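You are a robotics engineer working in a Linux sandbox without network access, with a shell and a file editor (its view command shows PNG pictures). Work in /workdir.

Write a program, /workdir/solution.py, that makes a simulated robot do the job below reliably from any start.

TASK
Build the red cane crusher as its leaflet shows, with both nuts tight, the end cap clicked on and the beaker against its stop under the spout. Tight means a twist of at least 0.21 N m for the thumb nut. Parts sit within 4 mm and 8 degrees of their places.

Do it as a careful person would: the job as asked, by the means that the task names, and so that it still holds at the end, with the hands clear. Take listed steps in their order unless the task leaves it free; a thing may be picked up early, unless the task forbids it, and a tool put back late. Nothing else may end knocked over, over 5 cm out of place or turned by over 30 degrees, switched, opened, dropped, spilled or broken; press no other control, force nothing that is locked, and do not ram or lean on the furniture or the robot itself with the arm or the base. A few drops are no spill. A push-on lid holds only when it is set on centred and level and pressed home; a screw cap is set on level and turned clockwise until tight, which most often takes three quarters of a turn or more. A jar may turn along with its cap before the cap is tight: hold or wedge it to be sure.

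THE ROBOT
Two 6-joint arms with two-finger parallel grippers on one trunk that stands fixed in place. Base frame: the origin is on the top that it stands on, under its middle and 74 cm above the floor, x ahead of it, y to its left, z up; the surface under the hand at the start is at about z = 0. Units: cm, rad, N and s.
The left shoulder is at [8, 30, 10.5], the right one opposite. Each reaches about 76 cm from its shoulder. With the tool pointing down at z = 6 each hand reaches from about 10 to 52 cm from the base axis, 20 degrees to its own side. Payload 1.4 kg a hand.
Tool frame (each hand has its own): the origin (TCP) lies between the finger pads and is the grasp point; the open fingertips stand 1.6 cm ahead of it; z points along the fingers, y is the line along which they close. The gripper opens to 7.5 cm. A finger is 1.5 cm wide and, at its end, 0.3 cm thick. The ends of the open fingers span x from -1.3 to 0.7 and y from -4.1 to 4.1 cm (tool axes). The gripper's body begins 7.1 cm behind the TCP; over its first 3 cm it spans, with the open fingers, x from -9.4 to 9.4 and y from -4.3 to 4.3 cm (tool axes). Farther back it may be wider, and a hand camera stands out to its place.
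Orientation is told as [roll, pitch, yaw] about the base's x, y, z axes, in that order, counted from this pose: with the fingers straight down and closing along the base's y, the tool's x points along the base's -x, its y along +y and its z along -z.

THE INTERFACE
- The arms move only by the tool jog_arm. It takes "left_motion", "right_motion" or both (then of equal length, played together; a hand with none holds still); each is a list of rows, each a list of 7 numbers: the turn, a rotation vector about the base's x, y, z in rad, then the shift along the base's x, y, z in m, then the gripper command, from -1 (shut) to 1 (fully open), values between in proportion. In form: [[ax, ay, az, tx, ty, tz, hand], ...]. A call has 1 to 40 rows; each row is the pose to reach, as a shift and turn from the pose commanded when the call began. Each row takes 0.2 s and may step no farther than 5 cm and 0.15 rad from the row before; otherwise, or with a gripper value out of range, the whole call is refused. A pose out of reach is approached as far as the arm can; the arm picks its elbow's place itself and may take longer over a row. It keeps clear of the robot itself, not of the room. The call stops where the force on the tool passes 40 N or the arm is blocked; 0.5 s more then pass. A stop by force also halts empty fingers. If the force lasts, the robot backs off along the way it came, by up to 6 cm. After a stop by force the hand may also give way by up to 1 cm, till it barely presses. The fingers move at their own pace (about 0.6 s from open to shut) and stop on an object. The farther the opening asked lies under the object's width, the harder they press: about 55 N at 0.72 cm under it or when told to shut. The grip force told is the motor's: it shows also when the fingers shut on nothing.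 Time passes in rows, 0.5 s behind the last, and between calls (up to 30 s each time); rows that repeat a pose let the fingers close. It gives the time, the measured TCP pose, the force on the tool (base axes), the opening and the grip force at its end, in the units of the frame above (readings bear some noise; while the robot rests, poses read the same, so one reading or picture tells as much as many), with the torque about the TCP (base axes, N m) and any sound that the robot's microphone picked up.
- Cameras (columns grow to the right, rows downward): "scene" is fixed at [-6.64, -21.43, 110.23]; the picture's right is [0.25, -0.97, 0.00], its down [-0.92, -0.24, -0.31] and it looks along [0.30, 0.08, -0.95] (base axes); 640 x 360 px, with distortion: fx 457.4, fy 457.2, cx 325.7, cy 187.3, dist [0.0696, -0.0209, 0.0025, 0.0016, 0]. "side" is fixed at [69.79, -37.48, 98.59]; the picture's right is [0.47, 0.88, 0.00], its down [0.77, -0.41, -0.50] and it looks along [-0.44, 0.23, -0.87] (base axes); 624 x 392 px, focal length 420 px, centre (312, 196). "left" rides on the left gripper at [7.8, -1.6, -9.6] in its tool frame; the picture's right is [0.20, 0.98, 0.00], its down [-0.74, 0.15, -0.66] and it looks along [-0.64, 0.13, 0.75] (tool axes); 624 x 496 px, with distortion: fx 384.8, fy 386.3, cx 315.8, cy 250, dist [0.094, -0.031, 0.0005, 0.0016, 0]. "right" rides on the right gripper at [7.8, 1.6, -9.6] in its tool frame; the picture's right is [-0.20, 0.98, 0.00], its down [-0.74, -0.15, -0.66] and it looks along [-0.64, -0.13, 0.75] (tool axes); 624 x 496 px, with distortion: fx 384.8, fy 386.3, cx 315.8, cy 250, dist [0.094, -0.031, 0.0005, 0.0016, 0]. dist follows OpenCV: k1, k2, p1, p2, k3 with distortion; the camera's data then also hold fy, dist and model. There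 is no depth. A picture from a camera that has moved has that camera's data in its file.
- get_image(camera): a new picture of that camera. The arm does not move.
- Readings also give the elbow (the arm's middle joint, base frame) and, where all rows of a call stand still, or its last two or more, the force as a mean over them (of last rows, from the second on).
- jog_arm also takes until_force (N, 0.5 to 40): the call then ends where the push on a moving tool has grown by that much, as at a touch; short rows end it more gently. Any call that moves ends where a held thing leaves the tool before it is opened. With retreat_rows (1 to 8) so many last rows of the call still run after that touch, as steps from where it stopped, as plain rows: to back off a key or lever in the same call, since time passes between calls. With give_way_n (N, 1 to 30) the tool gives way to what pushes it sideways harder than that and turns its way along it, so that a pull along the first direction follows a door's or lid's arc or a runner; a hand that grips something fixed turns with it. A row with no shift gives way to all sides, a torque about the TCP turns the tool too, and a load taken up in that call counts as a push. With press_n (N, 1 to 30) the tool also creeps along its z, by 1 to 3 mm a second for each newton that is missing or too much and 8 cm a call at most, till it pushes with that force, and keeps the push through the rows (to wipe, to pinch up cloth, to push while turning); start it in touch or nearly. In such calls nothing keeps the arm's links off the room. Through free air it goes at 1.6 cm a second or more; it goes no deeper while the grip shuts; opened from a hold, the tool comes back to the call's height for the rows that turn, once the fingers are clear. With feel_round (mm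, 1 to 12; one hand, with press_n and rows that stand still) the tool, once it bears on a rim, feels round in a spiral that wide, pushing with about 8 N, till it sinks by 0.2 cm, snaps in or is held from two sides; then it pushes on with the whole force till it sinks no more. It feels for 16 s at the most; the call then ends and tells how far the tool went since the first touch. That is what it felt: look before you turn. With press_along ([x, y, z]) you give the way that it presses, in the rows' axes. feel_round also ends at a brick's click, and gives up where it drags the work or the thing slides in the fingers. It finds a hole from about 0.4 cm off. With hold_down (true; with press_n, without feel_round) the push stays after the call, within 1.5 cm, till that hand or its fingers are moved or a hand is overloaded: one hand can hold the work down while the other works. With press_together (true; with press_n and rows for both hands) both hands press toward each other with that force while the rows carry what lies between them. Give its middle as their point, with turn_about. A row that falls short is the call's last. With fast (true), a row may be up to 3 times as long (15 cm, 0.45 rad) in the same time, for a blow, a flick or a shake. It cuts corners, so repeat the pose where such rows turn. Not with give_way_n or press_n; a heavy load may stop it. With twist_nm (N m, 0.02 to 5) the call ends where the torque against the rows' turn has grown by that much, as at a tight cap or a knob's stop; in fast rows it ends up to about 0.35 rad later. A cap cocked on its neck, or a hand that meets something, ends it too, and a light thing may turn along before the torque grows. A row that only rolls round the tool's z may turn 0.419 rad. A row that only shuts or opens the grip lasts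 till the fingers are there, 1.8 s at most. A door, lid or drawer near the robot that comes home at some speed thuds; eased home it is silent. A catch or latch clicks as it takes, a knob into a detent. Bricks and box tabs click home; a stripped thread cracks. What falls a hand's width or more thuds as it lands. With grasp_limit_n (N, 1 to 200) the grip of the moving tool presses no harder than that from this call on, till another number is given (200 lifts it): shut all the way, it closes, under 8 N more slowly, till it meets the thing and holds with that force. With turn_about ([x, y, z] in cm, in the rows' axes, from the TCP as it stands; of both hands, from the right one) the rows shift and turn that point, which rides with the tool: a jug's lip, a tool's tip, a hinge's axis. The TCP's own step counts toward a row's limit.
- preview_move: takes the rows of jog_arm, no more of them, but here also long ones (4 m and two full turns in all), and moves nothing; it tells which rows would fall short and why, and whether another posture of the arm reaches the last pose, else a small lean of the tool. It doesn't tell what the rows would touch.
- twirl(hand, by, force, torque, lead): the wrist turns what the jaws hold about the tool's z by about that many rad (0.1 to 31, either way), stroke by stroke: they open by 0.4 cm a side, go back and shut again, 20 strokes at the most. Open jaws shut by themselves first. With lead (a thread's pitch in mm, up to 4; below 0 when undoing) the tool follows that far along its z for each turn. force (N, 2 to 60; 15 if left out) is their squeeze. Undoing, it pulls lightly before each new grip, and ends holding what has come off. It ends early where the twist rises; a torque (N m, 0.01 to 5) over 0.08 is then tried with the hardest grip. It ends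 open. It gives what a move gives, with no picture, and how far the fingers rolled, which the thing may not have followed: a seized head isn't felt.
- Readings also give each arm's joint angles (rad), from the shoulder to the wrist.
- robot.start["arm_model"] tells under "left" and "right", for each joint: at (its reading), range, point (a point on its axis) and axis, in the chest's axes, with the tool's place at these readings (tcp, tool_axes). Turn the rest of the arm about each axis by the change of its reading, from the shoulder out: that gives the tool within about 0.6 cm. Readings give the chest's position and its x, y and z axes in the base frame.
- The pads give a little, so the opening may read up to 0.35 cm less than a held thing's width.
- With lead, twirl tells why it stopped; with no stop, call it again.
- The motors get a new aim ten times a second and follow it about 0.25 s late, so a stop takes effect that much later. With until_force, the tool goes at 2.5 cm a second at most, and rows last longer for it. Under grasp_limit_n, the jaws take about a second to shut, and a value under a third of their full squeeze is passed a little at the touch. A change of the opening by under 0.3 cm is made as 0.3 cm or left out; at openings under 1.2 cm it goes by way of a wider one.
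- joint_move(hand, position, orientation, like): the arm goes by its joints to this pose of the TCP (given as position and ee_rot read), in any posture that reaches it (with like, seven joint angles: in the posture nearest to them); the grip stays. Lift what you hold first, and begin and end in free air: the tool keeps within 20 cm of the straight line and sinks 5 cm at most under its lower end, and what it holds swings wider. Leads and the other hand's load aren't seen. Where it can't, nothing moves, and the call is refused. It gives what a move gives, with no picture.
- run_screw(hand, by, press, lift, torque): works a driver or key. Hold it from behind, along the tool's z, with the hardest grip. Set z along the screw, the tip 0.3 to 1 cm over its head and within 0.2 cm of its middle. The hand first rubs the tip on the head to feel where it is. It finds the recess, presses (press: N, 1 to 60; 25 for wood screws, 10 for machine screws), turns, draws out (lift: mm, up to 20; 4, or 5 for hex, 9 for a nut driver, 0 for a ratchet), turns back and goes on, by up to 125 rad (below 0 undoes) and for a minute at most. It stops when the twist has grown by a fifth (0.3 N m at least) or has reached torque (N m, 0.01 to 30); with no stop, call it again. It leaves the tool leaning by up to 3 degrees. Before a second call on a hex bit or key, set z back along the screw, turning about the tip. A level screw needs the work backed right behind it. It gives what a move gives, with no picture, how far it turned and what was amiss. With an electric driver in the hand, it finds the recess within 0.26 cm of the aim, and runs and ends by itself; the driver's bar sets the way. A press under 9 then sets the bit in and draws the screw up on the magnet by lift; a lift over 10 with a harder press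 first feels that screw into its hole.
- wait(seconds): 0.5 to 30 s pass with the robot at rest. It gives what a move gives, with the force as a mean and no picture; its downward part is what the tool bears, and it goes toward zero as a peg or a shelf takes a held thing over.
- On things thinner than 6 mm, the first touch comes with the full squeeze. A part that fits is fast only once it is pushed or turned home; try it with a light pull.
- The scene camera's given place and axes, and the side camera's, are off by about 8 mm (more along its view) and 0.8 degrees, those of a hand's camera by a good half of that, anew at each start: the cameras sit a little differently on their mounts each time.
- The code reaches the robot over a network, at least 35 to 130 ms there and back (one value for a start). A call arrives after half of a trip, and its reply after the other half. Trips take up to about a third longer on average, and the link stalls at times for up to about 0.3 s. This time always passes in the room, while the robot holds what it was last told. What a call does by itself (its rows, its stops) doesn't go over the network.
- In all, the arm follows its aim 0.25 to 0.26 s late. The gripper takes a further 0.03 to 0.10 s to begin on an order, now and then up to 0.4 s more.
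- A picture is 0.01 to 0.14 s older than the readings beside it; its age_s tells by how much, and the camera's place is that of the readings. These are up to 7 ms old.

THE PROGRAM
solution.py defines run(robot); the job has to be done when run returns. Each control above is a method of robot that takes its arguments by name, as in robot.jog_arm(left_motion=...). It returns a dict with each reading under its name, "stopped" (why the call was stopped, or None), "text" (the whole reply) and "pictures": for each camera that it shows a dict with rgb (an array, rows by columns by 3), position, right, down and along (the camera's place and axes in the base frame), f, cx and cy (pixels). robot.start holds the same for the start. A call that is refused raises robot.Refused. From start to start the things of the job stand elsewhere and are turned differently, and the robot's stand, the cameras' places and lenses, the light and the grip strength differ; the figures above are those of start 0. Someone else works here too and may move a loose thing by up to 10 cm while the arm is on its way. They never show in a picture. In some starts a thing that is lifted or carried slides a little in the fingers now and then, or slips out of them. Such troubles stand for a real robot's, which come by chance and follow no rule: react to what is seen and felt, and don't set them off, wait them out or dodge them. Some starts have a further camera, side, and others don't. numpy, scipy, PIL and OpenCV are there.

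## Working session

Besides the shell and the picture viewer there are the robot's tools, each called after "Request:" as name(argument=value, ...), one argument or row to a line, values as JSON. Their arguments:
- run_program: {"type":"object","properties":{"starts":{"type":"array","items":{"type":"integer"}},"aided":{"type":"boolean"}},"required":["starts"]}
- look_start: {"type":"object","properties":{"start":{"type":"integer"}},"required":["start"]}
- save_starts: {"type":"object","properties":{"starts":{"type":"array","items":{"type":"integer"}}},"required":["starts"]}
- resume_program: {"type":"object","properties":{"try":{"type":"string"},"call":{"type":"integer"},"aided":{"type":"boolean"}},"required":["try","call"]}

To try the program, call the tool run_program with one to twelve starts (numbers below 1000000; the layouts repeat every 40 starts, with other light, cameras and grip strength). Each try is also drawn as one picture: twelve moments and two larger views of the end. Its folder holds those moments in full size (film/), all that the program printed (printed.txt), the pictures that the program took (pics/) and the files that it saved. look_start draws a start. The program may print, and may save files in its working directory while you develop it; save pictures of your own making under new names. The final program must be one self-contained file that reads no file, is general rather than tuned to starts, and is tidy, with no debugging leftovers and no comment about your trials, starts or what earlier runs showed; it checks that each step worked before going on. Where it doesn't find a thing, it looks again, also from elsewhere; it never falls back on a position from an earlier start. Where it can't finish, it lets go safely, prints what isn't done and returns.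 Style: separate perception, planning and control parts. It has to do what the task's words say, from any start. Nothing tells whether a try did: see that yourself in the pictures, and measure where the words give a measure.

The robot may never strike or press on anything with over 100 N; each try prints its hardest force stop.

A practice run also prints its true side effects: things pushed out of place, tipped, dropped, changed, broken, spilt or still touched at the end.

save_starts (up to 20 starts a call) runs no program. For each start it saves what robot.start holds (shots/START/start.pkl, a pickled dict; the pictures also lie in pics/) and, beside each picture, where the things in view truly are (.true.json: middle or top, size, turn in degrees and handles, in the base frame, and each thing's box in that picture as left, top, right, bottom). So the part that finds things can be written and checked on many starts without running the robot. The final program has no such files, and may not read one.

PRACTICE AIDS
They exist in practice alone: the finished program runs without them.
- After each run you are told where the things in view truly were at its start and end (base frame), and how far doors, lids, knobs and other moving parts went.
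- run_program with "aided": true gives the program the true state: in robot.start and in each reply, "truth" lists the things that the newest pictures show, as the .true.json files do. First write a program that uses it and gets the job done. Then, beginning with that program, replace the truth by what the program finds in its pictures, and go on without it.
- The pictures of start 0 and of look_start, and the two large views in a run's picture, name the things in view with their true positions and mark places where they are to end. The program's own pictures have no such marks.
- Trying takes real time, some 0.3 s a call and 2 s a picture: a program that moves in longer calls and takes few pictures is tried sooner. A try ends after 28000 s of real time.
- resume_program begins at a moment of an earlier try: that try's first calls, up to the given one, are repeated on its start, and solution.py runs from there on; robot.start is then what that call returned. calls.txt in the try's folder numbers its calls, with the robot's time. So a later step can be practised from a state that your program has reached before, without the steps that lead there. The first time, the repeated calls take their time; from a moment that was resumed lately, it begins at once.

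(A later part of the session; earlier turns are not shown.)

Request:
run_program(
  starts=[0,2,4,9,12,16,18,20],
  aided=true,
)

```text
start 0: the program ran to its end; ended at 356 s after 141 calls; force stops 0; side effects: none; picture: runs/024_start0/film.png
truly, at the start (base frame, cm): crusher base middle [24.2, -6.3, 9.3], turned 106.0 degrees; juice beaker middle [32.4, 13.6, 3.6], turned 36.0 degrees; brass bush middle [18.2, 31.8, 2.1], turned -159.0 degrees; brass bush middle [20.4, 13.2, 2.1], turned 0.0 degrees; brass bush middle [28.6, 20.8, 2.1], turned 161.0 degrees; brass bush middle [43.0, 29.2, 2.1], turned 139.0 degrees; brass bush middle [39.3, 41.9, 0.9], turned -7.0 degrees; brass bush middle [28.2, 29.3, 2.1], turned 69.0 degrees; long roll middle [35.3, 26.4, 8.4], turned 79.0 degrees; short roll middle [17.6, 18.6, 6.9], turned 91.0 degrees; short roll middle [47.6, 8.3, 2.1], turned -5.0 degrees; spacer sleeve middle [32.4, -43.8, 5.4], turned -97.0 degrees; spacer sleeve middle [31.7, -49.5, 5.4], turned -97.0 degrees; top plate middle [40.5, -39.5, 2.6], turned -97.0 degrees; gear middle [27.7, -28.4, 2.2], turned -97.0 degrees; gear middle [26.7, -36.8, 2.2], turned -97.0 degrees
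truly, at the end (base frame, cm): crusher base middle [24.2, -6.3, 9.3], turned 106.0 degrees; juice beaker middle [32.4, 13.6, 3.6], turned 36.0 degrees; brass bush middle [18.2, 31.8, 2.1], turned -159.0 degrees; brass bush middle [20.4, 13.2, 2.1], turned 0.0 degrees; brass bush middle [28.6, 20.8, 2.1], turned 161.0 degrees; brass bush middle [43.0, 29.2, 2.1], turned 139.0 degrees; brass bush middle [39.3, 41.9, 0.9], turned -7.0 degrees; brass bush middle [28.2, 29.3, 2.1], turned 69.0 degrees; long roll middle [35.3, 26.4, 8.4], turned 79.0 degrees; short roll middle [17.6, 18.6, 6.9], turned 91.0 degrees; short roll middle [47.6, 8.3, 2.1], turned -5.0 degrees; spacer sleeve middle [32.4, -43.8, 5.4], turned -97.0 degrees; spacer sleeve middle [31.7, -49.5, 5.4], turned -97.0 degrees; top plate middle [40.5, -39.5, 2.6], turned -97.0 degrees; gear middle [27.7, -28.4, 2.2], turned -97.0 degrees; gear middle [26.7, -36.8, 2.2], turned -97.0 degrees
67 pics 632 real 122 cpu 355 sim [] 579 MB

start 2: the program ran to its end; ended at 294 s after 126 calls; force stops 0; side effects: none; picture: runs/024_start2/film.png
truly, at the start (base frame, cm): crusher base middle [33.6, 21.2, 9.3], turned -92.0 degrees; juice beaker middle [32.6, 40.3, 3.6], turned -12.0 degrees; brass bush middle [24.8, 44.3, 2.1], turned 135.0 degrees; brass bush middle [48.8, 65.7, 1.2], turned -120.0 degrees; brass bush middle [29.8, 47.2, 2.1], turned -146.0 degrees; brass bush middle [27.8, 68.6, 0.9], turned -40.0 degrees; brass bush middle [28.0, 60.5, 2.1], turned 88.0 degrees; brass bush middle [17.1, 47.1, 2.1], turned -14.0 degrees; long roll middle [7.4, 44.9, 2.2], turned -87.0 degrees; short roll middle [40.4, 57.9, 6.9], turned 170.0 degrees; short roll middle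 [39.5, 40.9, 6.9], turned -10.0 degrees; spacer sleeve middle [33.0, -16.3, 5.4], turned -95.0 degrees; spacer sleeve middle [32.4, -22.0, 5.4], turned -95.0 degrees; top plate middle [41.0, -11.8, 2.6], turned -95.0 degrees; gear middle [17.2, -0.7, 2.0], turned 173.0 degrees; gear middle [26.3, -7.3, 2.2], turned -101.0 degrees
truly, at the end (base frame, cm): crusher base middle [33.6, 21.2, 9.3], turned -92.0 degrees; juice beaker middle [32.6, 40.3, 3.6], turned -12.0 degrees; brass bush middle [24.8, 44.3, 2.1], turned 135.0 degrees; brass bush middle [48.8, 65.7, 1.2], turned -120.0 degrees; brass bush middle [29.8, 47.2, 2.1], turned -146.0 degrees; brass bush middle [27.8, 68.6, 0.9], turned -40.0 degrees; brass bush middle [28.0, 60.5, 2.1], turned 88.0 degrees; brass bush middle [17.1, 47.1, 2.1], turned -14.0 degrees; long roll middle [7.4, 44.9, 2.2], turned -87.0 degrees; short roll middle [40.4, 57.9, 6.9], turned 170.0 degrees; short roll middle [39.5, 40.9, 6.9], turned -10.0 degrees; spacer sleeve middle [33.0, -16.3, 5.4], turned -95.0 degrees; spacer sleeve middle [32.4, -22.0, 5.4], turned -95.0 degrees; top plate middle [41.0, -11.8, 2.6], turned -95.0 degrees; gear middle [17.2, -0.7, 2.0], turned 173.0 degrees; gear middle [26.3, -7.3, 2.2], turned -101.0 degrees
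59 pics 538 real 93 cpu 294 sim [] 596 MB

start 4: the program ran to its end; ended at 493 s after 185 calls; force stops 0; side effects: none; picture: runs/024_start4/film.png
truly, at the start (base frame, cm): crusher base middle [34.9, -4.9, 9.3], turned -92.0 degrees; juice beaker middle [26.0, 20.8, 3.6], turned 108.0 degrees; brass bush middle [34.3, 18.4, 2.1], turned -146.0 degrees; brass bush middle [23.6, 35.4, 2.1], turned 155.0 degrees; brass bush middle [34.2, 34.1, 2.1], turned 68.0 degrees; brass bush middle [20.6, 28.9, 2.1], turned -154.0 degrees; brass bush middle [33.7, 25.4, 2.1], turned -55.0 degrees; brass bush middle [17.6, 35.0, 2.1], turned 108.0 degrees; long roll middle [43.8, 31.4, 8.4], turned 7.0 degrees; short roll middle [41.8, 8.9, 2.1], turned 68.0 degrees; short roll middle [18.5, 12.8, 6.9], turned 26.0 degrees; spacer sleeve middle [32.0, -46.7, 5.4], turned -100.0 degrees; spacer sleeve middle [31.0, -52.4, 5.4], turned -100.0 degrees; top plate middle [40.3, -42.9, 2.6], turned -100.0 degrees; gear middle [30.3, -25.8, 1.9], turned 75.0 degrees; gear middle [26.7, -39.4, 2.2], turned -100.0 degrees
truly, at the end (base frame, cm): crusher base middle [34.9, -4.9, 9.3], turned -92.0 degrees; juice beaker middle [26.0, 20.8, 3.6], turned 108.0 degrees; brass bush middle [34.3, 18.4, 2.1], turned -146.0 degrees; brass bush middle [23.6, 35.4, 2.1], turned 155.0 degrees; brass bush middle [34.2, 34.1, 2.1], turned 68.0 degrees; brass bush middle [20.6, 28.9, 2.1], turned -154.0 degrees; brass bush middle [33.7, 25.4, 2.1], turned -55.0 degrees; brass bush middle [17.6, 35.0, 2.1], turned 108.0 degrees; long roll middle [43.8, 31.4, 8.4], turned 7.0 degrees; short roll middle [41.8, 8.9, 2.1], turned 68.0 degrees; short roll middle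 [18.5, 12.8, 6.9], turned 26.0 degrees; spacer sleeve middle [32.0, -46.7, 5.4], turned -100.0 degrees; spacer sleeve middle [31.0, -52.4, 5.4], turned -100.0 degrees; top plate middle [40.3, -42.9, 2.6], turned -100.0 degrees; gear middle [30.3, -25.8, 1.9], turned 75.0 degrees; gear middle [26.7, -39.4, 2.2], turned -100.0 degrees
86 pics 782 real 162 cpu 492 sim [] 599 MB

start 9: the program ran to its end; ended at 419 s after 151 calls; force stops 0; side effects: none; picture: runs/024_start9/film.png
truly, at the start (base frame, cm): crusher base middle [28.8, 22.6, 9.3], turned 152.0 degrees; juice beaker middle [26.1, 45.2, 3.6], turned -87.0 degrees; brass bush middle [17.7, 67.8, 2.1], turned 28.0 degrees; brass bush middle [36.8, 36.8, 0.9], turned -111.0 degrees; brass bush middle [21.6, 59.3, 2.1], turned 177.0 degrees; brass bush middle [17.3, 60.3, 2.1], turned 141.0 degrees; brass bush middle [25.2, 65.2, 2.1], turned -61.0 degrees; brass bush middle [31.5, 41.8, 2.1], turned 85.0 degrees; long roll middle [30.9, 64.0, 8.4], turned -169.0 degrees; short roll middle [42.3, 67.9, 6.9], turned -131.0 degrees; short roll middle [8.1, 43.6, 2.1], turned 92.0 degrees; spacer sleeve middle [33.5, -12.7, 5.4], turned -90.0 degrees; spacer sleeve middle [33.5, -18.5, 5.4], turned -90.0 degrees; top plate middle [41.0, -7.5, 2.6], turned -90.0 degrees; gear middle [25.2, 1.0, 2.2], turned -170.0 degrees; gear middle [27.1, -14.9, 2.2], turned -3.0 degrees
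truly, at the end (base frame, cm): crusher base middle [28.8, 22.6, 9.3], turned 152.0 degrees; juice beaker middle [26.1, 45.2, 3.6], turned -87.0 degrees; brass bush middle [17.7, 67.8, 2.1], turned 28.0 degrees; brass bush middle [36.8, 36.8, 0.9], turned -111.0 degrees; brass bush middle [21.6, 59.3, 2.1], turned 177.0 degrees; brass bush middle [17.3, 60.3, 2.1], turned 141.0 degrees; brass bush middle [25.2, 65.2, 2.1], turned -61.0 degrees; brass bush middle [31.5, 41.8, 2.1], turned 85.0 degrees; long roll middle [30.9, 64.0, 8.4], turned -169.0 degrees; short roll middle [42.3, 67.9, 6.9], turned -131.0 degrees; short roll middle [8.1, 43.6, 2.1], turned 92.0 degrees; spacer sleeve middle [33.5, -12.7, 5.4], turned -90.0 degrees; spacer sleeve middle [33.5, -18.5, 5.4], turned -90.0 degrees; top plate middle [41.0, -7.5, 2.6], turned -90.0 degrees; gear middle [25.2, 1.0, 2.2], turned -170.0 degrees; gear middle [27.1, -14.9, 2.2], turned -3.0 degrees
68 pics 704 real 137 cpu 419 sim [] 587 MB

start 12: the program ran to its end; ended at 279 s after 123 calls; force stops 0; side effects: none; picture: runs/024_start12/film.png
truly, at the start (base frame, cm): crusher base middle [22.5, 28.5, 9.3], turned -93.0 degrees; juice beaker middle [20.4, 45.7, 3.6], turned 35.0 degrees; brass bush middle [12.4, 64.2, 2.1], turned -65.0 degrees; brass bush middle [14.1, 47.1, 2.1], turned 6.0 degrees; brass bush middle [14.3, 54.4, 2.1], turned 130.0 degrees; brass bush middle [32.8, 69.9, 2.1], turned 25.0 degrees; brass bush middle [21.7, 76.5, 0.9], turned 70.0 degrees; brass bush middle [18.3, 62.1, 2.1], turned -123.0 degrees; long roll middle [42.4, 41.5, 2.1], turned 13.0 degrees; short roll middle [23.8, 61.5, 6.9], turned -11.0 degrees; short roll middle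 [28.4, 47.4, 6.9], turned -27.0 degrees; spacer sleeve middle [27.5, -11.0, 5.4], turned -96.0 degrees; spacer sleeve middle [26.9, -16.7, 5.4], turned -96.0 degrees; top plate middle [35.5, -6.6, 2.6], turned -96.0 degrees; gear middle [37.9, 8.0, 1.9], turned -94.0 degrees; gear middle [21.7, -4.1, 2.2], turned -96.0 degrees
truly, at the end (base frame, cm): crusher base middle [22.5, 28.5, 9.3], turned -93.0 degrees; juice beaker middle [20.4, 45.7, 3.6], turned 35.0 degrees; brass bush middle [12.4, 64.2, 2.1], turned -65.0 degrees; brass bush middle [14.1, 47.1, 2.1], turned 6.0 degrees; brass bush middle [14.3, 54.4, 2.1], turned 130.0 degrees; brass bush middle [32.8, 69.9, 2.1], turned 25.0 degrees; brass bush middle [21.7, 76.5, 0.9], turned 70.0 degrees; brass bush middle [18.3, 62.1, 2.1], turned -123.0 degrees; long roll middle [42.4, 41.5, 2.1], turned 13.0 degrees; short roll middle [23.8, 61.5, 6.9], turned -11.0 degrees; short roll middle [28.4, 47.4, 6.9], turned -27.0 degrees; spacer sleeve middle [27.5, -11.0, 5.4], turned -96.0 degrees; spacer sleeve middle [26.9, -16.7, 5.4], turned -96.0 degrees; top plate middle [35.5, -6.6, 2.6], turned -96.0 degrees; gear middle [37.9, 8.0, 1.9], turned -94.0 degrees; gear middle [21.7, -4.1, 2.2], turned -96.0 degrees
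57 pics 529 real 99 cpu 279 sim [] 578 MB

start 16: the program ran to its end; ended at 393 s after 153 calls; force stops 0; side effects: none; picture: runs/024_start16/film.png
truly, at the start (base frame, cm): crusher base middle [29.4, -17.8, 9.3], turned -81.0 degrees; juice beaker middle [29.2, 3.5, 3.6], turned 28.0 degrees; brass bush middle [30.1, 25.0, 2.1], turned -174.0 degrees; brass bush middle [35.4, 27.3, 1.2], turned 1.0 degrees; brass bush middle [46.4, 28.8, 0.9], turned 8.0 degrees; brass bush middle [43.1, 10.7, 2.1], turned 72.0 degrees; brass bush middle [24.3, 16.3, 2.1], turned 29.0 degrees; brass bush middle [20.4, 22.3, 2.1], turned 137.0 degrees; long roll middle [17.0, 6.7, 8.4], turned 116.0 degrees; short roll middle [29.5, 8.5, 3.3], turned -83.0 degrees; short roll middle [32.2, -3.3, 3.1], turned 125.0 degrees; spacer sleeve middle [34.8, -55.3, 5.4], turned -87.0 degrees; spacer sleeve middle [35.1, -61.1, 5.4], turned -87.0 degrees; top plate middle [42.1, -49.8, 2.6], turned -87.0 degrees; gear middle [27.6, -41.0, 2.2], turned -87.0 degrees; gear middle [28.0, -49.5, 2.2], turned -87.0 degrees
truly, at the end (base frame, cm): crusher base middle [29.4, -17.8, 9.3], turned -81.0 degrees; juice beaker middle [29.2, 3.5, 3.6], turned 28.0 degrees; brass bush middle [30.1, 25.0, 2.1], turned -174.0 degrees; brass bush middle [35.4, 27.3, 1.2], turned 1.0 degrees; brass bush middle [46.4, 28.8, 0.9], turned 8.0 degrees; brass bush middle [43.1, 10.7, 2.1], turned 72.0 degrees; brass bush middle [24.3, 16.3, 2.1], turned 29.0 degrees; brass bush middle [20.4, 22.3, 2.1], turned 137.0 degrees; long roll middle [17.0, 6.7, 8.4], turned 116.0 degrees; short roll middle [29.5, 8.5, 3.3], turned -83.0 degrees; short roll middle [32.2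, -3.3, 3.1], turned 125.0 degrees; spacer sleeve middle [34.8, -55.3, 5.4], turned -87.0 degrees; spacer sleeve middle [35.1, -61.1, 5.4], turned -87.0 degrees; top plate middle [42.1, -49.8, 2.6], turned -87.0 degrees; gear middle [27.6, -41.0, 2.2], turned -87.0 degrees; gear middle [28.0, -49.5, 2.2], turned -87.0 degrees
73 pics 681 real 139 cpu 393 sim [] 579 MB

start 18: the program ran to its end; ended at 483 s after 175 calls; force stops 0; side effects: none; picture: runs/024_start18/film.png
truly, at the start (base frame, cm): crusher base middle [26.7, -15.6, 9.3], turned -25.0 degrees; juice beaker middle [28.4, 2.4, 3.6], turned 85.0 degrees; brass bush middle [34.2, 25.6, 2.1], turned 70.0 degrees; brass bush middle [19.2, 19.3, 2.1], turned 138.0 degrees; brass bush middle [17.9, 24.1, 2.1], turned 125.0 degrees; brass bush middle [34.9, 13.5, 2.1], turned -21.0 degrees; brass bush middle [44.5, -1.5, 1.1], turned 165.0 degrees; brass bush middle [21.1, 2.7, 2.1], turned -77.0 degrees; long roll middle [35.1, 6.5, 8.4], turned 9.0 degrees; short roll middle [54.1, 22.8, 2.4], turned -86.0 degrees; short roll middle [20.3, 11.3, 6.9], turned 78.0 degrees; spacer sleeve middle [31.7, -53.0, 5.4], turned -92.0 degrees; spacer sleeve middle [31.5, -58.8, 5.4], turned -92.0 degrees; top plate middle [39.3, -48.1, 2.6], turned -92.0 degrees; gear middle [39.3, -33.0, 1.9], turned -4.0 degrees; gear middle [25.6, -53.1, 2.2], turned -138.0 degrees
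truly, at the end (base frame, cm): crusher base middle [26.7, -15.6, 9.3], turned -25.0 degrees; juice beaker middle [28.4, 2.4, 3.6], turned 85.0 degrees; brass bush middle [34.2, 25.6, 2.1], turned 70.0 degrees; brass bush middle [19.2, 19.3, 2.1], turned 138.0 degrees; brass bush middle [17.9, 24.1, 2.1], turned 125.0 degrees; brass bush middle [34.9, 13.5, 2.1], turned -21.0 degrees; brass bush middle [44.5, -1.5, 1.1], turned 165.0 degrees; brass bush middle [21.1, 2.7, 2.1], turned -77.0 degrees; long roll middle [35.1, 6.5, 8.4], turned 9.0 degrees; short roll middle [54.1, 22.8, 2.4], turned -86.0 degrees; short roll middle [20.3, 11.3, 6.9], turned 78.0 degrees; spacer sleeve middle [31.7, -53.0, 5.4], turned -92.0 degrees; spacer sleeve middle [31.5, -58.8, 5.4], turned -92.0 degrees; top plate middle [39.3, -48.1, 2.6], turned -92.0 degrees; gear middle [39.3, -33.0, 1.9], turned -4.0 degrees; gear middle [25.6, -53.1, 2.2], turned -138.0 degrees
81 pics 770 real 160 cpu 483 sim [] 620 MB

start 20: the program ran to its end; ended at 511 s after 201 calls; force stops 0; side effects: none; picture: runs/024_start20/film.png
truly, at the start (base frame, cm): crusher base middle [27.6, -2.9, 9.3], turned 88.0 degrees; juice beaker middle [32.5, 13.2, 3.3], turned 172.0 degrees; brass bush middle [43.4, 22.3, 2.1], turned 94.0 degrees; brass bush middle [25.7, 32.6, 2.1], turned 145.0 degrees; brass bush middle [35.1, 34.6, 2.1], turned -47.0 degrees; brass bush middle [40.3, 42.4, 2.1], turned 169.0 degrees; brass bush middle [20.3, 34.1, 2.1], turned 104.0 degrees; brass bush middle [17.1, 19.2, 2.1], turned -80.0 degrees; long roll middle [43.1, 13.8, 7.2], turned -114.0 degrees; short roll middle [31.7, 23.7, 6.9], turned 149.0 degrees; short roll middle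 [24.0, 18.2, 6.9], turned -96.0 degrees; spacer sleeve middle [33.4, -39.8, 5.4], turned -92.0 degrees; spacer sleeve middle [33.2, -45.6, 5.4], turned -92.0 degrees; top plate middle [41.1, -34.8, 2.6], turned -92.0 degrees; gear middle [28.3, -26.8, 2.2], turned -92.0 degrees; gear middle [27.1, -33.3, 2.2], turned -92.0 degrees
truly, at the end (base frame, cm): crusher base middle [27.6, -2.9, 9.3], turned 88.0 degrees; juice beaker middle [32.5, 13.2, 3.3], turned 172.0 degrees; brass bush middle [43.4, 22.3, 2.1], turned 94.0 degrees; brass bush middle [25.7, 32.6, 2.1], turned 145.0 degrees; brass bush middle [35.1, 34.6, 2.1], turned -47.0 degrees; brass bush middle [40.3, 42.4, 2.1], turned 169.0 degrees; brass bush middle [20.3, 34.1, 2.1], turned 104.0 degrees; brass bush middle [17.1, 19.2, 2.1], turned -80.0 degrees; long roll middle [43.1, 13.8, 7.2], turned -114.0 degrees; short roll middle [31.7, 23.7, 6.9], turned 149.0 degrees; short roll middle [24.0, 18.2, 6.9], turned -96.0 degrees; spacer sleeve middle [33.4, -39.8, 5.4], turned -92.0 degrees; spacer sleeve middle [33.2, -45.6, 5.4], turned -92.0 degrees; top plate middle [41.1, -34.8, 2.6], turned -92.0 degrees; gear middle [28.3, -26.8, 2.2], turned -92.0 degrees; gear middle [27.1, -33.3, 2.2], turned -92.0 degrees
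95 pics 809 real 167 cpu 511 sim [] 575 MB
```

```bash
cd /workdir; ./keep.sh 024; ls runs/024_start0/keep | wc -l; cat >> dev/lib.py <<'E'
TN={'brass bush':BUSH,'short roll':SHORT_ROLL,'long roll':LONG_ROLL,'spacer sleeve':SLEEVE,'top plate':PLATE,'gear':GEAR,'juice beaker':BEAKER,'thumb nut':NUT,'crank':CRANK,'end cap':CAP}
def unpack_scene(d):
    K={k.name:k for k in COUNTS};S=Scene(Part(BASE,Frame(d['base'],None)),d['wood'] if isinstance(d['wood'],tuple) else tuple(tuple(d['wood'][h]) for h in HANDS))
    S.boards=[(BOARDS[k],Frame(a,None)) for k,a in d['boards']];S.stands=[(STAND,Frame(a,None)) for a in d['stands']];S.clutter=[Solid(*c) for c in d['clutter']]
    S.parts=[Part(K[n],Frame(grounded(S,K[n],a),doubt(3*DEG,.2))) for n,a in d['parts']];return S
def run_truth(run):
    T={}
    for m in pickle.load(open(f'/workdir/runs/{run}/meta.pkl','rb')):
        for t in m['truth'] or []: T.setdefault((t['name'],tuple(np.round(t['centre']))),t)
    return list(T.values())
def compare(s,S,T):
    G=gauge(s,S.base.frame.at);bad=[];seen=set()
    for t in T:
        k=TN.get(t['name'])
        if k:
            c=carry(G,t['centre']);c=[(norm(p.middle()-c),np.arccos(.999999*p.frame.at[2,2])/DEG,i) for i,p in enumerate(S.parts) if p.kind is k]
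            e,tl,i=min(c) if c else (99,0,-1);seen.add(i)
            if e>.8 or abs(tl-t['tilt'])>8: bad.append(f"{t['name']}@{t['centre']}/{t['tilt']:.0f}: {e:.1f},{tl:.0f}")
    return bad,[f'{p.kind.name}@{p.middle().round()}' for i,p in enumerate(S.parts) if i not in seen]
E
cat > tmp/c1.py <<'E'
exec(open('/workdir/dev/lib.py').read())
for f in sorted(glob.glob(f'runs/{sys.argv[1]}_start*/scene.pkl')):
    run=f.split('/')[1];s=int(run.split('start')[1]);T=run_truth(run);print(s,*compare(s,unpack_scene(pickle.load(open(f,'rb'))),T))
print({t['name'] for t in T})
E
python3 tmp/c1.py 024; for s in 4 20; do echo "== $s"; grep -v '^ok' runs/024_start$s/log.txt | cut -c1-100 | sed 's/  */ /g; s/inspect //' | tr '\n' ';' ; echo; done
```

```text
71
0 [] ['thumb nut@[ 23. -24.   2.]', 'gear@[ 27. -45.   2.]', 'crank@[ 35. -32.   4.]', 'end cap@[ 18. -49.   2.]', 'thumb nut@[ 16. -38.   1.]']
12 [] ['thumb nut@[14. -4.  2.]', 'end cap@[ 19. -15.   2.]', 'thumb nut@[20.  5.  2.]', 'gear@[ 12. -17.   2.]', 'crank@[29.  0.  4.]']
16 ['short roll@[29.5, 8.5, 3.3]/90: 1.2,89'] ['thumb nut@[ 19. -37.   2.]', 'end cap@[ 21. -62.   2.]', 'gear@[ 29. -58.   2.]', 'thumb nut@[ 17. -50.   1.]', 'crank@[ 35. -47.   4.]']
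18 ['short roll@[54.1, 22.8, 2.4]/90: 36.1,0'] ['thumb nut@[ 18. -39.   2.]', 'thumb nut@[ 15. -45.   2.]', 'end cap@[ 17. -52.   2.]', 'crank@[ 29. -38.   5.]', 'short roll@[ 50. -22.   1.]', 'gear@[ 17. -62.   2.]']
2 [] ['thumb nut@[21.  5.  1.]', 'gear@[ 20. -19.   2.]', 'thumb nut@[29. -2.  2.]', 'end cap@[18. -6.  2.]', 'crank@[34. -5.  4.]']
20 [] ['end cap@[ 18. -44.   2.]', 'thumb nut@[ 16. -35.   1.]', 'thumb nut@[ 27. -19.   1.]', 'gear@[ 27. -42.   2.]', 'crank@[ 34. -28.   4.]']
4 ['spacer sleeve@[32.0, -46.7, 5.4]/0: 6.0,0'] ['thumb nut@[ 20. -39.   2.]', 'thumb nut@[ 19. -29.   2.]', 'gear@[ 22. -51.   2.]', 'crank@[ 34. -36.   4.]', 'end cap@[ 16. -45.   2.]', 'sleeve@[50. 17.  1.]']
9 ['short roll@[42.3, 67.9, 6.9]/0: 42.2,91'] ['thumb nut@[21. -6.  2.]', 'thumb nut@[17.  1.  1.]', 'end cap@[ 23. -21.   2.]', 'gear@[ 20. -13.   2.]', 'crank@[35. -1.  4.]', 'short roll@[51. 13.  1.]']
{'spacer sleeve', 'brass bush', 'top plate', 'juice beaker', 'gear', 'long roll', 'short roll', 'crusher base'}
== 4
[ 25.8 -39.97 2.3 ] 48 3 gear 188.61 0.74;[ 21.8 -50.77 2.3 ] 49 3 gear 208.86 0.78;[39.8 9.23 3.6 ] 52 3 short roll 147.82 0.8;[ 57.8 -30.77 0.9 ] 52 3 end cap 7.41 0.42;[55.8 34.83 0.9 ] 52 3 sleeve 12.62 0.46;[ 29.4 -26.77 2.3 ] 54 3 gear 160.5 0.73;[ 16.2 -44.77 6. ] 54 3 sleeve 22.04 0.49;[ 52.2 -56.37 0.9 ] 57 3 sleeve 91.19 0.8;[ 34.2 -33.17 2.3 ] 57 3 crank 272.94 1.0;[ 16.2 -44.37 3.6 ] 58 3 sleeve 21.93 0.49;[ 16.2 -44.77 2.3 ] 58 3 end cap 119.61 1.29;[48.6 17.63 6. ] 59 4 sleeve 117.58 1.14;[ 22.2 -49.57 6. ] 59 6 long roll -93.74 0.26;[ 28.6 -25.97 6. ] 59 6 long roll -29.94 0.34;[ 47. -57.57 6. ] 59 3 long roll 22.66 0.45;[ 33.4 -33.97 6. ] 59 4 long roll -0.05 0.39;[ 25.8 -40.77 6. ] 59 9 long roll -70.52 0.29;[40.6 8.03 6. ] 59 5 long roll 164.14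 0.86;[39. 10.03 6. ] 59 5 long roll 134.13 0.73;[47.4 35.63 6. ] 62 3 long roll -1.33 0.39;== checkpoint 185 survey t=492 cpu=162;
== 20
[ 15.8 -35.41 0.9 ] 45 3 thumb nut 90.39 0.96;[ 28.2 -26.21 2.3 ] 47 3 gear 178.82 0.74;[ 27. -19.01 0.9 ] 49 3 thumb nut 103.43 0.98;[ 26.2 -41.81 2.3 ] 51 3 gear 181.11 0.72;[ 27. -33.01 2.3 ] 51 3 gear 175.83 0.75;[32.6 12.19 3.6 ] 54 3 beaker 282.1 1.02;[31. 58.99 3.6 ] 57 3 crank 32.46 0.46;[ 54.2 -49.41 2.3 ] 60 3 long roll 31.9 0.49;[48.2 22.99 3.6 ] 63 3 crank 107.37 0.79;[48.6 14.59 3.6 ] 64 3 crank 80.65 0.62;[27. 58.99 6. ] 64 4 long roll -22.39 0.35;[54.2 40.99 0.9 ] 64 3 long roll -2.43 0.38;[31.8 58.99 6. ] 64 3 long roll -35.58 0.31;[35.8 58.99 6. ] 65 4 long roll -12.31 0.37;[ 49.8 -12.61 3.6 ] 68 3 crank 59.86 0.55;[29. 58.99 2.3 ] 68 4 long roll -50.34 0.31;[ 34.2 -25.41 2.3 ] 68 4 crank 368.0 1.05;[36.2 58.99 2.3 ] 69 3 long roll -2.62 0.38;[47. 41.79 6. ] 71 3 long roll -2.22 0.39;[47.8 23.39 6. ] 71 3 long roll -15.25 0.34;== checkpoint 201 survey t=511 cpu=167;
```

```bash
cd /workdir; python3 - <<'E'
import sys;sys.path.insert(0,'dev');from sub import *
sub('/workdir/dev/lib.py',"/pics/*.png'));files=","/keep/*.png'));files=")
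s=open('/workdir/dev/lib.py').read()
s+='''def stage1(run,n=45):
    """far pictures (calibrated), later pictures, scene without parts"""
    f=f'/workdir/tmp/F{run}.pkl';d=pickle.load(open(f'/workdir/runs/{run}/scene.pkl','rb'))
    P,M=survey(run)
    if not os.path.exists(f):
        C=Calibration(M,P[:n]);reball(P[:n],M);S=unpack_scene(d);B=Part(BASE,Frame(find_base(P[:n]),None));C.anchor([B],(20,10,5,3,3,3,3,3,3,2.5,2.5,2))
        G=B.frame.at@inverse(S.base.frame.at);L=[Part(p.kind,Frame(G@p.frame.at,None)) for p in S.parts if p.kind is not GEAR and abs(p.frame.at[2,2])>.9999]
        C.anchor([B]+L,(3,3,2.5,2,1.6));G=S.base.frame.at@inverse(B.frame.at)
        pickle.dump([G@p.frame.at for p in P[:n]],open(f,'wb'))
    for h in HANDS: M[h].values=d['values'][h]
    for p in P: p.frame.at=M[p.hand].camera(p.read)[0];p.frame.cov=doubt(.2*DEG,.08)
    reball(P,M)
    for p,c in zip(P,pickle.load(open(f,'rb'))): p.frame.at=c;p.frame.cov=None
    S=unpack_scene(d);S.found,S.parts=S.parts,[];return P[:n],P[n:],S,M
'''
open('/workdir/dev/lib.py','w').write(s)
E
cat > tmp/m6.py <<'E'
exec(open('/workdir/dev/lib.py').read())
ims=[]
for s in map(int,sys.argv[1:]):
    P,Q,S,M=stage1(f'024_start{s}');y=S.base.frame.at[1,3]
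    chart=Chart((3,60),(y-58,y+62),0.4);levels=(0.9,2.3,3.6,6.0,8.8);tints,seen=overview(P,S.wood,chart,levels,S.screens())
    tall=np.maximum(tints["grey"], tints["black"])[2:5].prod(0)**.4
    for v in (tall,tints['grey'][2],tints['busy'][2]): ims.append(cv2.cvtColor(np.uint8(255*np.clip(v,0,1))[::-1,::-1],cv2.COLOR_GRAY2BGR))
mont(ims,3,'tmp/a.png',1.7)
E
(python3 tmp/m6.py 0 2 12 16 & python3 tmp/m6.py 4 9 18 20; wait); python3 tmp/m6.py 4 9 18 20
```

```text
(no output)
```

View /workdir/tmp/a.png

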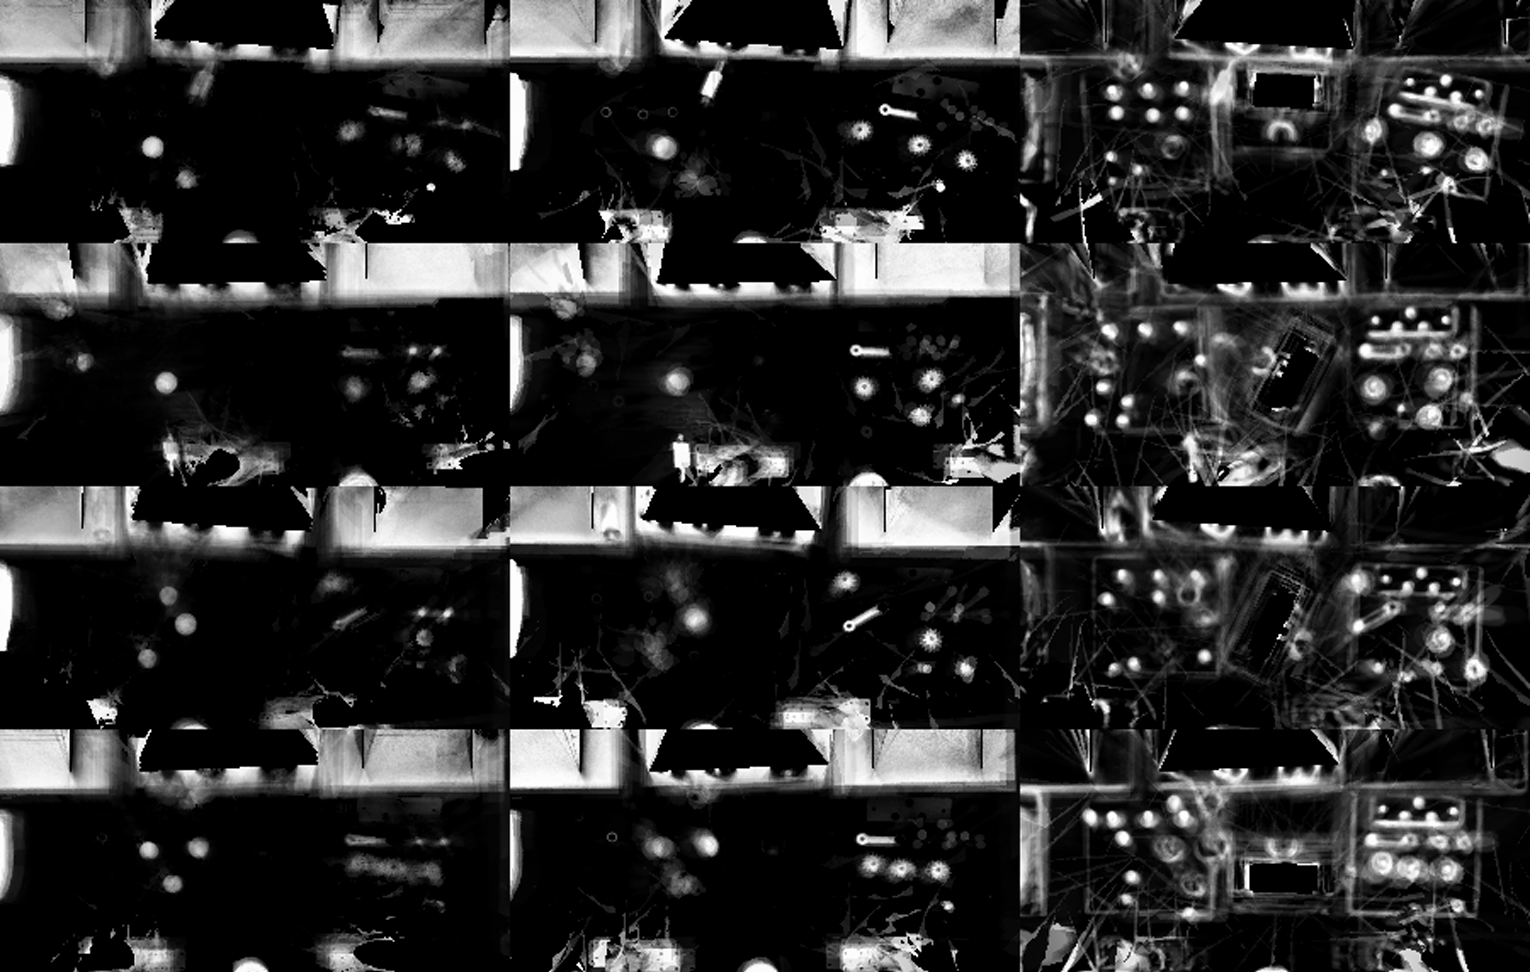

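```bash
cd /workdir; cat > tmp/p.py <<'E'
import sys;sys.path.insert(0,'dev');from sub import *
sub('f_','"odd", "pale", "busy")','"odd", "pale", "ribbed", "plumb")')
sub('f_','''    busy = cv2.blur(np.abs(light - cv2.blur(light, (9, 9))), (15, 15))
''','''    ridges = picture.ridges()[BORDER:-BORDER, BORDER:-BORDER]
    down = -picture.frame.world()[2, :3]
    away = (np.dstack(np.meshgrid(*map(np.arange, picture.size))) - picture.centre) * down[2] - picture.focal * down[:2]
    angle = 2 * np.arctan2(away[..., 1], away[..., 0], dtype=np.float32)
    plumb = cv2.dilate(-ridges[..., 0] * np.cos(angle) - ridges[..., 1] * np.sin(angle), disc(2))
    ribs = cv2.magnitude(*cv2.split(cv2.blur(ridges, (17, 17))))
''')
sub('f_',"ramp(busy, 0.03, 0.07), np.ones_like(red)]","ramp(ribs, 0.25, 0.5), ramp(plumb, 0.3, 0.9), np.ones_like(red)]")
between('f_',"def overview(","def find_rectangle",'''def overview(pictures, wood, chart, levels, screens=(), aside=0.0):
    """The mean tints that the pictures show at the chart's points on each level, and how well these are seen. With
    `aside`, a tint has to show so far to the left and to the right of a point."""
    points = np.array([chart.points(z) for z in levels])
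    sums = np.zeros(points.shape[:-1] + (len(TINTS) + 1,), np.float32)
    for picture in pictures:
        near = dot(unit(points - picture.eye()), picture.frame.world()[:3, 2]) > 0.65
        rays = points[near] - picture.eye()
        pixels = picture.project([points[near] + step * unit(np.cross(rays, Z)) for step in {-aside, aside}])[0]
        weights = np.all((pixels > 2) & (pixels < picture.size - 3), (0, 2)) * np.minimum(1, 34 / norm(rays)) ** 2.5
        weights *= ramp(-unit(rays)[:, 2], 0.2, 0.6)
        weights[weights > 0] *= unhidden(points[near][weights > 0], picture.eye(), screens)
        columns, rows = np.clip(np.round(pixels).astype(int), 0, picture.size - 1).T
        sums[near] += tints_of(picture, wood)[:, rows, columns].min(-1).T * (weights[:, None] / 255)
    return dict(zip(TINTS, np.moveaxis(sums[..., :-1] / (sums[..., -1:] + 0.03), -1, 0))), sums[..., -1]


''')
E
python3 tmp/p.py; cat > tmp/m6.py <<'E'
exec(open('/workdir/dev/lib.py').read())
ims=[]
for s in map(int,sys.argv[1:]):
    P,Q,S,M=stage1(f'024_start{s}');y=S.base.frame.at[1,3];t=time.process_time()
    chart=Chart((3,60),(y-58,y+62),0.4);levels=(0.9,2.3,3.6,6.0,8.8);tints,seen=overview(P,S.wood,chart,levels,S.screens());t1=time.process_time()
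    t2,seen2=overview(P,S.wood,chart,(3,5.5,8),S.screens(),.94);print(t1-t,time.process_time()-t1)
    for v in (t2['plumb'].mean(0)*ramp(seen2.mean(0),0,.8),tints['ribbed'][3],tints['ribbed'][2]): ims.append(cv2.cvtColor(np.uint8(255*np.clip(v,0,1))[::-1,::-1],cv2.COLOR_GRAY2BGR))
mont(ims,3,'tmp/a.png',1.7)
E
python3 tmp/m6.py 4 9 18 20
```

```text
4.5768457289999995 3.1194043600000008
4.857320752 3.526376784
4.031344239999999 3.0720320779999994
4.062680576000002 2.9825883829999995
```

View /workdir/tmp/a.png

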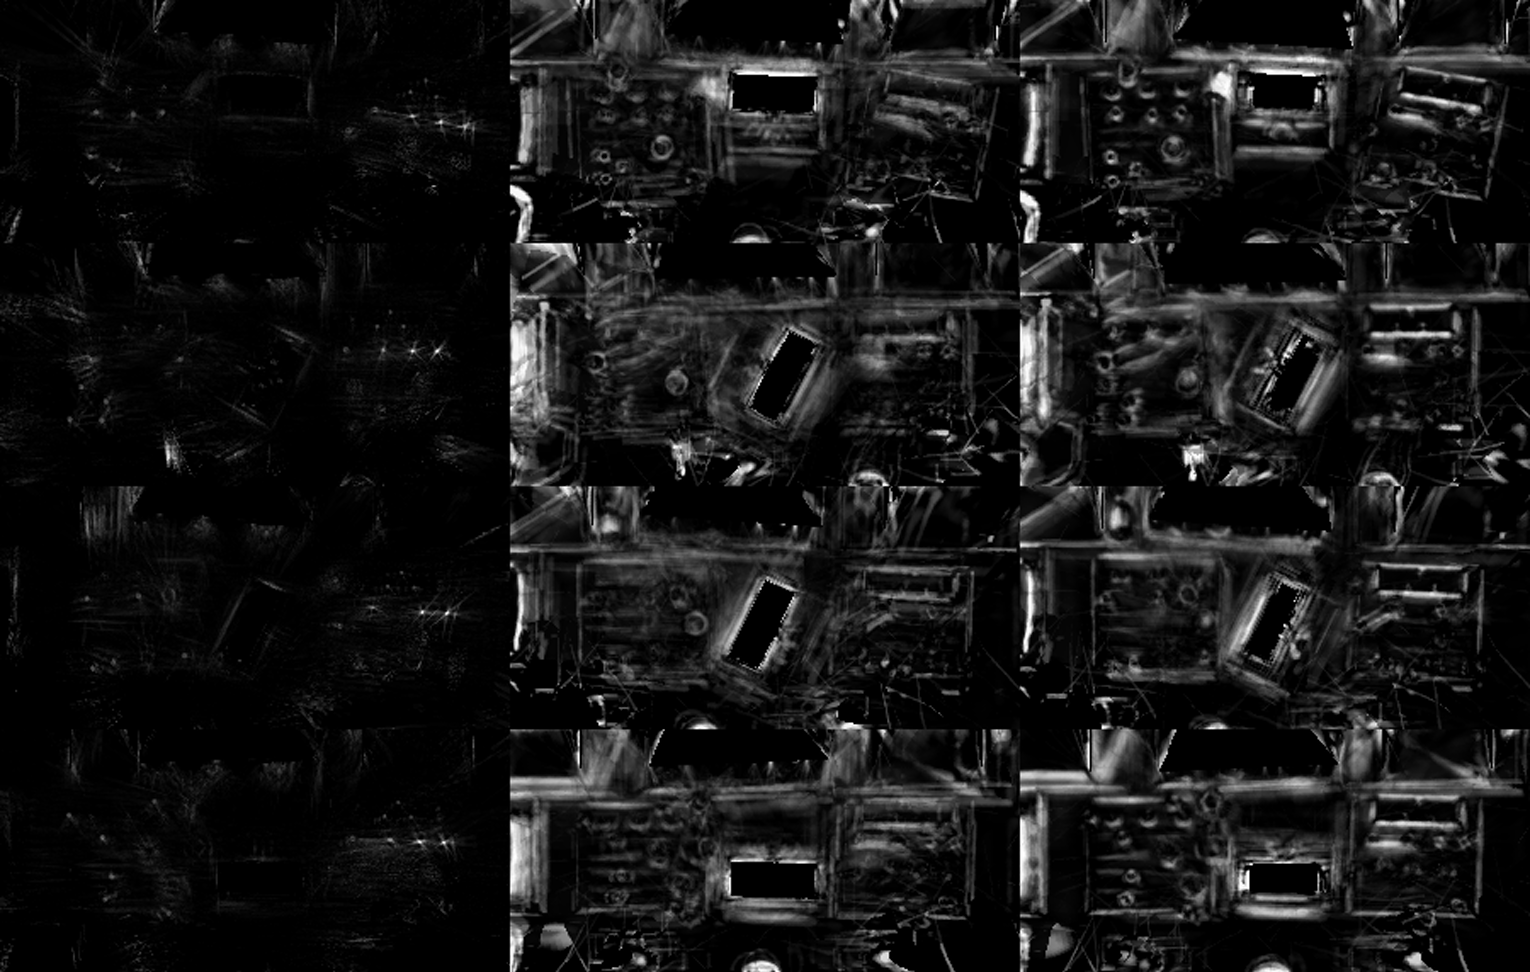

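```bash
cd /workdir; cat > tmp/m6.py <<'E'
exec(open('/workdir/dev/lib.py').read())
for s in map(int,sys.argv[1:]):
    P,Q,S,M=stage1(f'024_start{s}');y=S.base.frame.at[1,3];G=gauge(s,S.base.frame.at)
    T=[(t['name'].split()[-1][:3],carry(G,t['centre'])) for t in truth(s) if t['name'] in TN and t['tilt']<5 and TN[t['name']] in(SLEEVE,SHORT_ROLL,LONG_ROLL)]
    chart=Chart((3,60),(y-58,y+62),0.3);V={}
    for r,lv in((.94,(3,5.5,8)),(.59,(9.3,10.7)),(2.1,(3.7,6.3))):
        t2,seen2=overview(P,S.wood,chart,lv,S.screens(),r);V[r]=cv2.GaussianBlur(t2['plumb'].mean(0)*ramp(seen2.mean(0),0,.8),(0,0),.6)
    for name,v in(('sle',V[.94]),('shaft',V[.59]),('body',V[2.1]),('both',np.sqrt(V[.59]*V[2.1]))):
        print(s,name,' '.join('%s%.2f'%(next((n.upper() for n,c in T if norm(c[:2]-p)<.8),''),x) for p,x in [(p,x) for p,x in chart.peaks(v,.03,2) if p[0]<55][:9]))
E
python3 tmp/m6.py 4 9 0 2 > tmp/o1 & python3 tmp/m6.py 18 20 12 16 >tmp/o2; wait; cat tmp/o1 tmp/o2
```

```text
4 sle SLE0.76 SLE0.72 0.64 0.49 0.37 0.34 0.33 0.32 0.31
4 shaft ROL0.64 0.61 0.57 ROL0.57 0.47 0.46 SLE0.41 0.36 SLE0.33
4 body ROL0.84 ROL0.59 0.40 0.36 0.30 0.30 0.30 0.28 0.27
4 both ROL0.73 ROL0.58 0.25 0.25 0.24 0.20 0.20 0.19 0.18
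9 sle SLE0.83 SLE0.81 0.80 0.55 0.35 0.33 0.32 0.31 0.30
9 shaft 0.74 ROL0.67 ROL0.66 0.59 0.50 SLE0.46 0.43 0.43 SLE0.41
9 body ROL0.87 ROL0.70 0.60 0.56 0.46 0.46 0.40 0.35 0.35
9 both ROL0.76 ROL0.68 0.47 0.30 0.25 0.25 0.21 0.18 0.17
0 sle SLE0.84 SLE0.80 0.54 0.44 0.37 0.29 0.29 0.29 0.28
0 shaft ROL0.63 ROL0.57 0.49 0.47 SLE0.45 0.43 0.42 0.40 0.39
0 body ROL0.73 ROL0.62 0.53 0.39 0.33 0.30 0.30 0.30 0.29
0 both ROL0.68 ROL0.59 0.24 0.24 0.23 0.22 0.19 0.17 0.17
2 sle SLE0.83 SLE0.83 0.58 0.58 0.34 0.32 0.29 0.28 0.28
2 shaft SLE0.64 ROL0.63 ROL0.56 0.51 SLE0.50 0.49 0.40 0.33 0.31
2 body ROL0.66 0.52 0.52 ROL0.49 0.47 0.41 0.34 0.33 0.31
2 both ROL0.64 ROL0.52 0.35 0.21 0.19 0.19 0.18 0.18 0.17
18 sle SLE0.85 SLE0.79 0.48 0.43 0.33 0.31 0.30 0.29 0.28
18 shaft ROL0.59 0.58 ROL0.50 SLE0.45 SLE0.38 0.36 0.36 0.35 0.35
18 body ROL0.78 ROL0.56 0.44 0.43 0.38 0.38 0.35 0.34 0.33
18 both ROL0.63 ROL0.58 0.27 0.24 0.23 0.20 0.18 0.16 0.15
20 sle SLE0.83 SLE0.75 0.54 0.39 0.39 0.29 0.28 0.27 0.27
20 shaft ROL0.73 0.68 ROL0.59 0.58 ROL0.57 0.56 0.54 0.49 SLE0.45
20 body ROL0.85 ROL0.68 ROL0.67 0.40 0.35 0.34 0.33 0.33 0.30
20 both ROL0.70 ROL0.70 ROL0.63 0.22 0.22 0.19 0.18 0.18 0.17
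12 sle SLE0.82 SLE0.80 0.51 0.38 0.31 0.31 0.29 0.28 0.27
12 shaft ROL0.64 ROL0.63 0.52 0.49 SLE0.46 0.44 0.41 SLE0.38 0.36
12 body ROL0.77 ROL0.64 0.44 0.42 0.35 0.35 0.34 0.32 0.31
12 both ROL0.70 ROL0.63 0.33 0.23 0.21 0.20 0.20 0.19 0.19
16 sle SLE0.83 SLE0.76 0.46 0.39 0.31 0.29 0.29 0.26 0.26
16 shaft 0.63 0.48 0.47 ROL0.46 0.45 0.45 0.42 0.40 0.31
16 body ROL0.79 0.45 0.43 0.43 0.38 0.34 0.30 0.29 0.28
16 both ROL0.61 0.23 0.22 0.18 0.18 0.17 0.17 0.17 SLE0.16
```

```bash
cd /workdir; cat > tmp/m6.py <<'E'
exec(open('/workdir/dev/lib.py').read())
ims=[]
for s in map(int,sys.argv[1:]):
    P,Q,S,M=stage1(f'024_start{s}');y=S.base.frame.at[1,3];G=gauge(s,S.base.frame.at)
    T=[carry(G,t['centre']) for t in truth(s) if t['name'] in TN and t['tilt']>45 and TN[t['name']] in(SHORT_ROLL,LONG_ROLL)]
    chart=Chart((3,60),(y-58,y+62),0.4);lv=(2.3,3.2,4.2);t,seen=overview(P,S.wood,chart,lv,S.screens())
    S.parts=[p for p in S.found if abs(p.frame.at[2,2])>.99 or p.kind not in(SHORT_ROLL,LONG_ROLL)]
    sol=[x for x in S.solids()+TRUNK[:-1] if x.at[2,3]+x.half[2]>1.3]
    def ok(p):
        p=np.r_[p,2.3];return min(x.distance(p) for x in sol)>1.2 and all(abs(carry(inverse(f.at),p)[1])>22 or (carry(inverse(f.at),p)[0]<0 if abs(yaw_of(f.at))<1 else carry(inverse(f.at),p)[0]>7) for _,f in S.stands)
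    g=lambda v,b:cv2.GaussianBlur(v,(0,0),b/.4);op=lambda v,r:cv2.morphologyEx(v,cv2.MORPH_OPEN,disc(r/.4))
    th=lambda v:v-.9*op(v,4.5)
    w=ramp(seen,0,.8);R=t['ribbed']*w;Gr=np.maximum(t['grey'],t['black'])*w
    maps=dict(grey=np.max([th(g(v,.9)) for v in Gr[:2]],0),rib=np.max([g(op(g(v,.5),1.2),.7) for v in R[1:]],0),ribth=np.max([th(g(op(g(v,.5),1.2),.7)) for v in R[1:]],0))
    maps['prod']=np.sqrt(np.max([g(v,1.) for v in R[1:]],0)*np.max([g(op(g(v,.5),1.2),.7) for v in Gr],0))
    maps['prodth']=th(maps['prod'])
    for name,v in maps.items():
        print(s,len(T),name,' '.join('%s%.2f'%('ROL' if any(norm(c[:2]-p)<4.5 for c in T) else '',x) for p,x in [(p,x) for p,x in chart.peaks(v,.03,3) if ok(p)][:9]))
E
python3 tmp/m6.py 4 9 0 2 > tmp/o1 & python3 tmp/m6.py 18 12 16 >tmp/o2; wait; cat tmp/o1 tmp/o2 | sort -s -k3,3
```

```text
4 1 grey ROL0.87 0.79 0.63 0.62 0.56 0.51 0.48 0.46 0.46
9 1 grey ROL0.81 0.80 0.76 0.59 0.49 0.48 0.38 0.37 0.34
0 1 grey 0.88 0.87 0.70 0.55 0.54 0.52 0.50 0.39 0.35
2 1 grey ROL0.81 0.61 0.58 0.58 0.56 0.55 0.55 0.47 0.36
18 1 grey 0.79 0.79 0.73 0.64 0.42 0.41 0.40 ROL0.39 0.30
12 1 grey ROL0.81 0.75 0.74 0.53 0.48 0.41 0.39 0.39 0.37
16 2 grey ROL0.89 ROL0.87 0.82 0.78 0.68 0.53 0.52 0.49 0.44
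4 1 prod ROL0.78 0.69 0.57 0.56 0.55 0.53 0.52 0.52 0.52
9 1 prod ROL0.84 0.63 0.58 0.56 0.51 0.50 0.48 0.45 0.44
0 1 prod 0.72 0.62 0.54 0.53 0.51 0.50 0.49 0.48 0.44
2 1 prod ROL0.73 0.58 0.53 0.48 0.47 0.43 0.42 0.42 0.39
18 1 prod ROL0.77 0.54 0.52 0.50 0.46 0.44 0.44 0.44 0.41
12 1 prod ROL0.90 0.64 0.57 0.47 0.43 0.43 0.38 0.38 0.36
16 2 prod ROL0.87 ROL0.83 0.66 0.57 0.56 0.53 0.52 0.48 0.46
4 1 prodth ROL0.73 0.52 0.48 0.42 0.41 0.40 0.37 0.31 0.31
9 1 prodth ROL0.69 0.38 0.37 0.37 0.36 0.36 0.35 0.35 0.35
0 1 prodth 0.42 0.40 0.36 0.34 0.29 0.26 0.26 0.25 0.25
2 1 prodth ROL0.61 0.45 0.40 0.36 0.36 0.34 0.33 0.32 0.29
18 1 prodth 0.49 ROL0.48 0.37 0.34 0.32 0.29 0.28 0.26 0.26
12 1 prodth ROL0.68 0.44 0.38 0.35 0.34 0.31 0.31 0.30 0.28
16 2 prodth ROL0.76 ROL0.74 0.43 0.41 0.41 0.41 0.40 0.39 0.39
4 1 rib ROL0.89 0.50 0.49 0.44 0.41 0.37 0.33 0.28 0.27
9 1 rib ROL0.72 0.53 0.49 0.38 0.38 0.38 0.36 0.35 0.34
0 1 rib 0.49 0.45 0.44 0.43 0.33 0.29 0.26 0.24 0.24
2 1 rib ROL0.53 0.40 0.36 0.33 0.30 0.25 0.23 0.19 0.18
18 1 rib ROL0.47 0.40 0.38 0.33 0.32 0.30 0.27 0.25 0.19
12 1 rib ROL0.84 0.65 0.45 0.39 0.30 0.30 0.30 0.27 0.23
16 2 rib ROL0.78 ROL0.76 0.40 0.36 0.34 0.33 0.32 0.26 0.25
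4 1 ribth ROL0.76 0.46 0.38 0.33 0.30 0.29 0.27 0.24 0.20
9 1 ribth ROL0.68 0.38 0.32 0.29 0.28 0.27 0.27 0.27 0.26
0 1 ribth 0.41 0.40 0.32 0.31 0.26 0.24 0.23 0.21 0.21
2 1 ribth ROL0.49 0.29 0.24 0.24 0.22 0.21 0.20 0.19 0.18
18 1 ribth ROL0.39 0.33 0.24 0.24 0.23 0.23 0.23 0.18 0.17
12 1 ribth ROL0.66 0.53 0.34 0.28 0.28 0.28 0.25 0.24 0.21
16 2 ribth ROL0.69 ROL0.65 0.34 0.30 0.28 0.25 0.23 0.23 0.23
```

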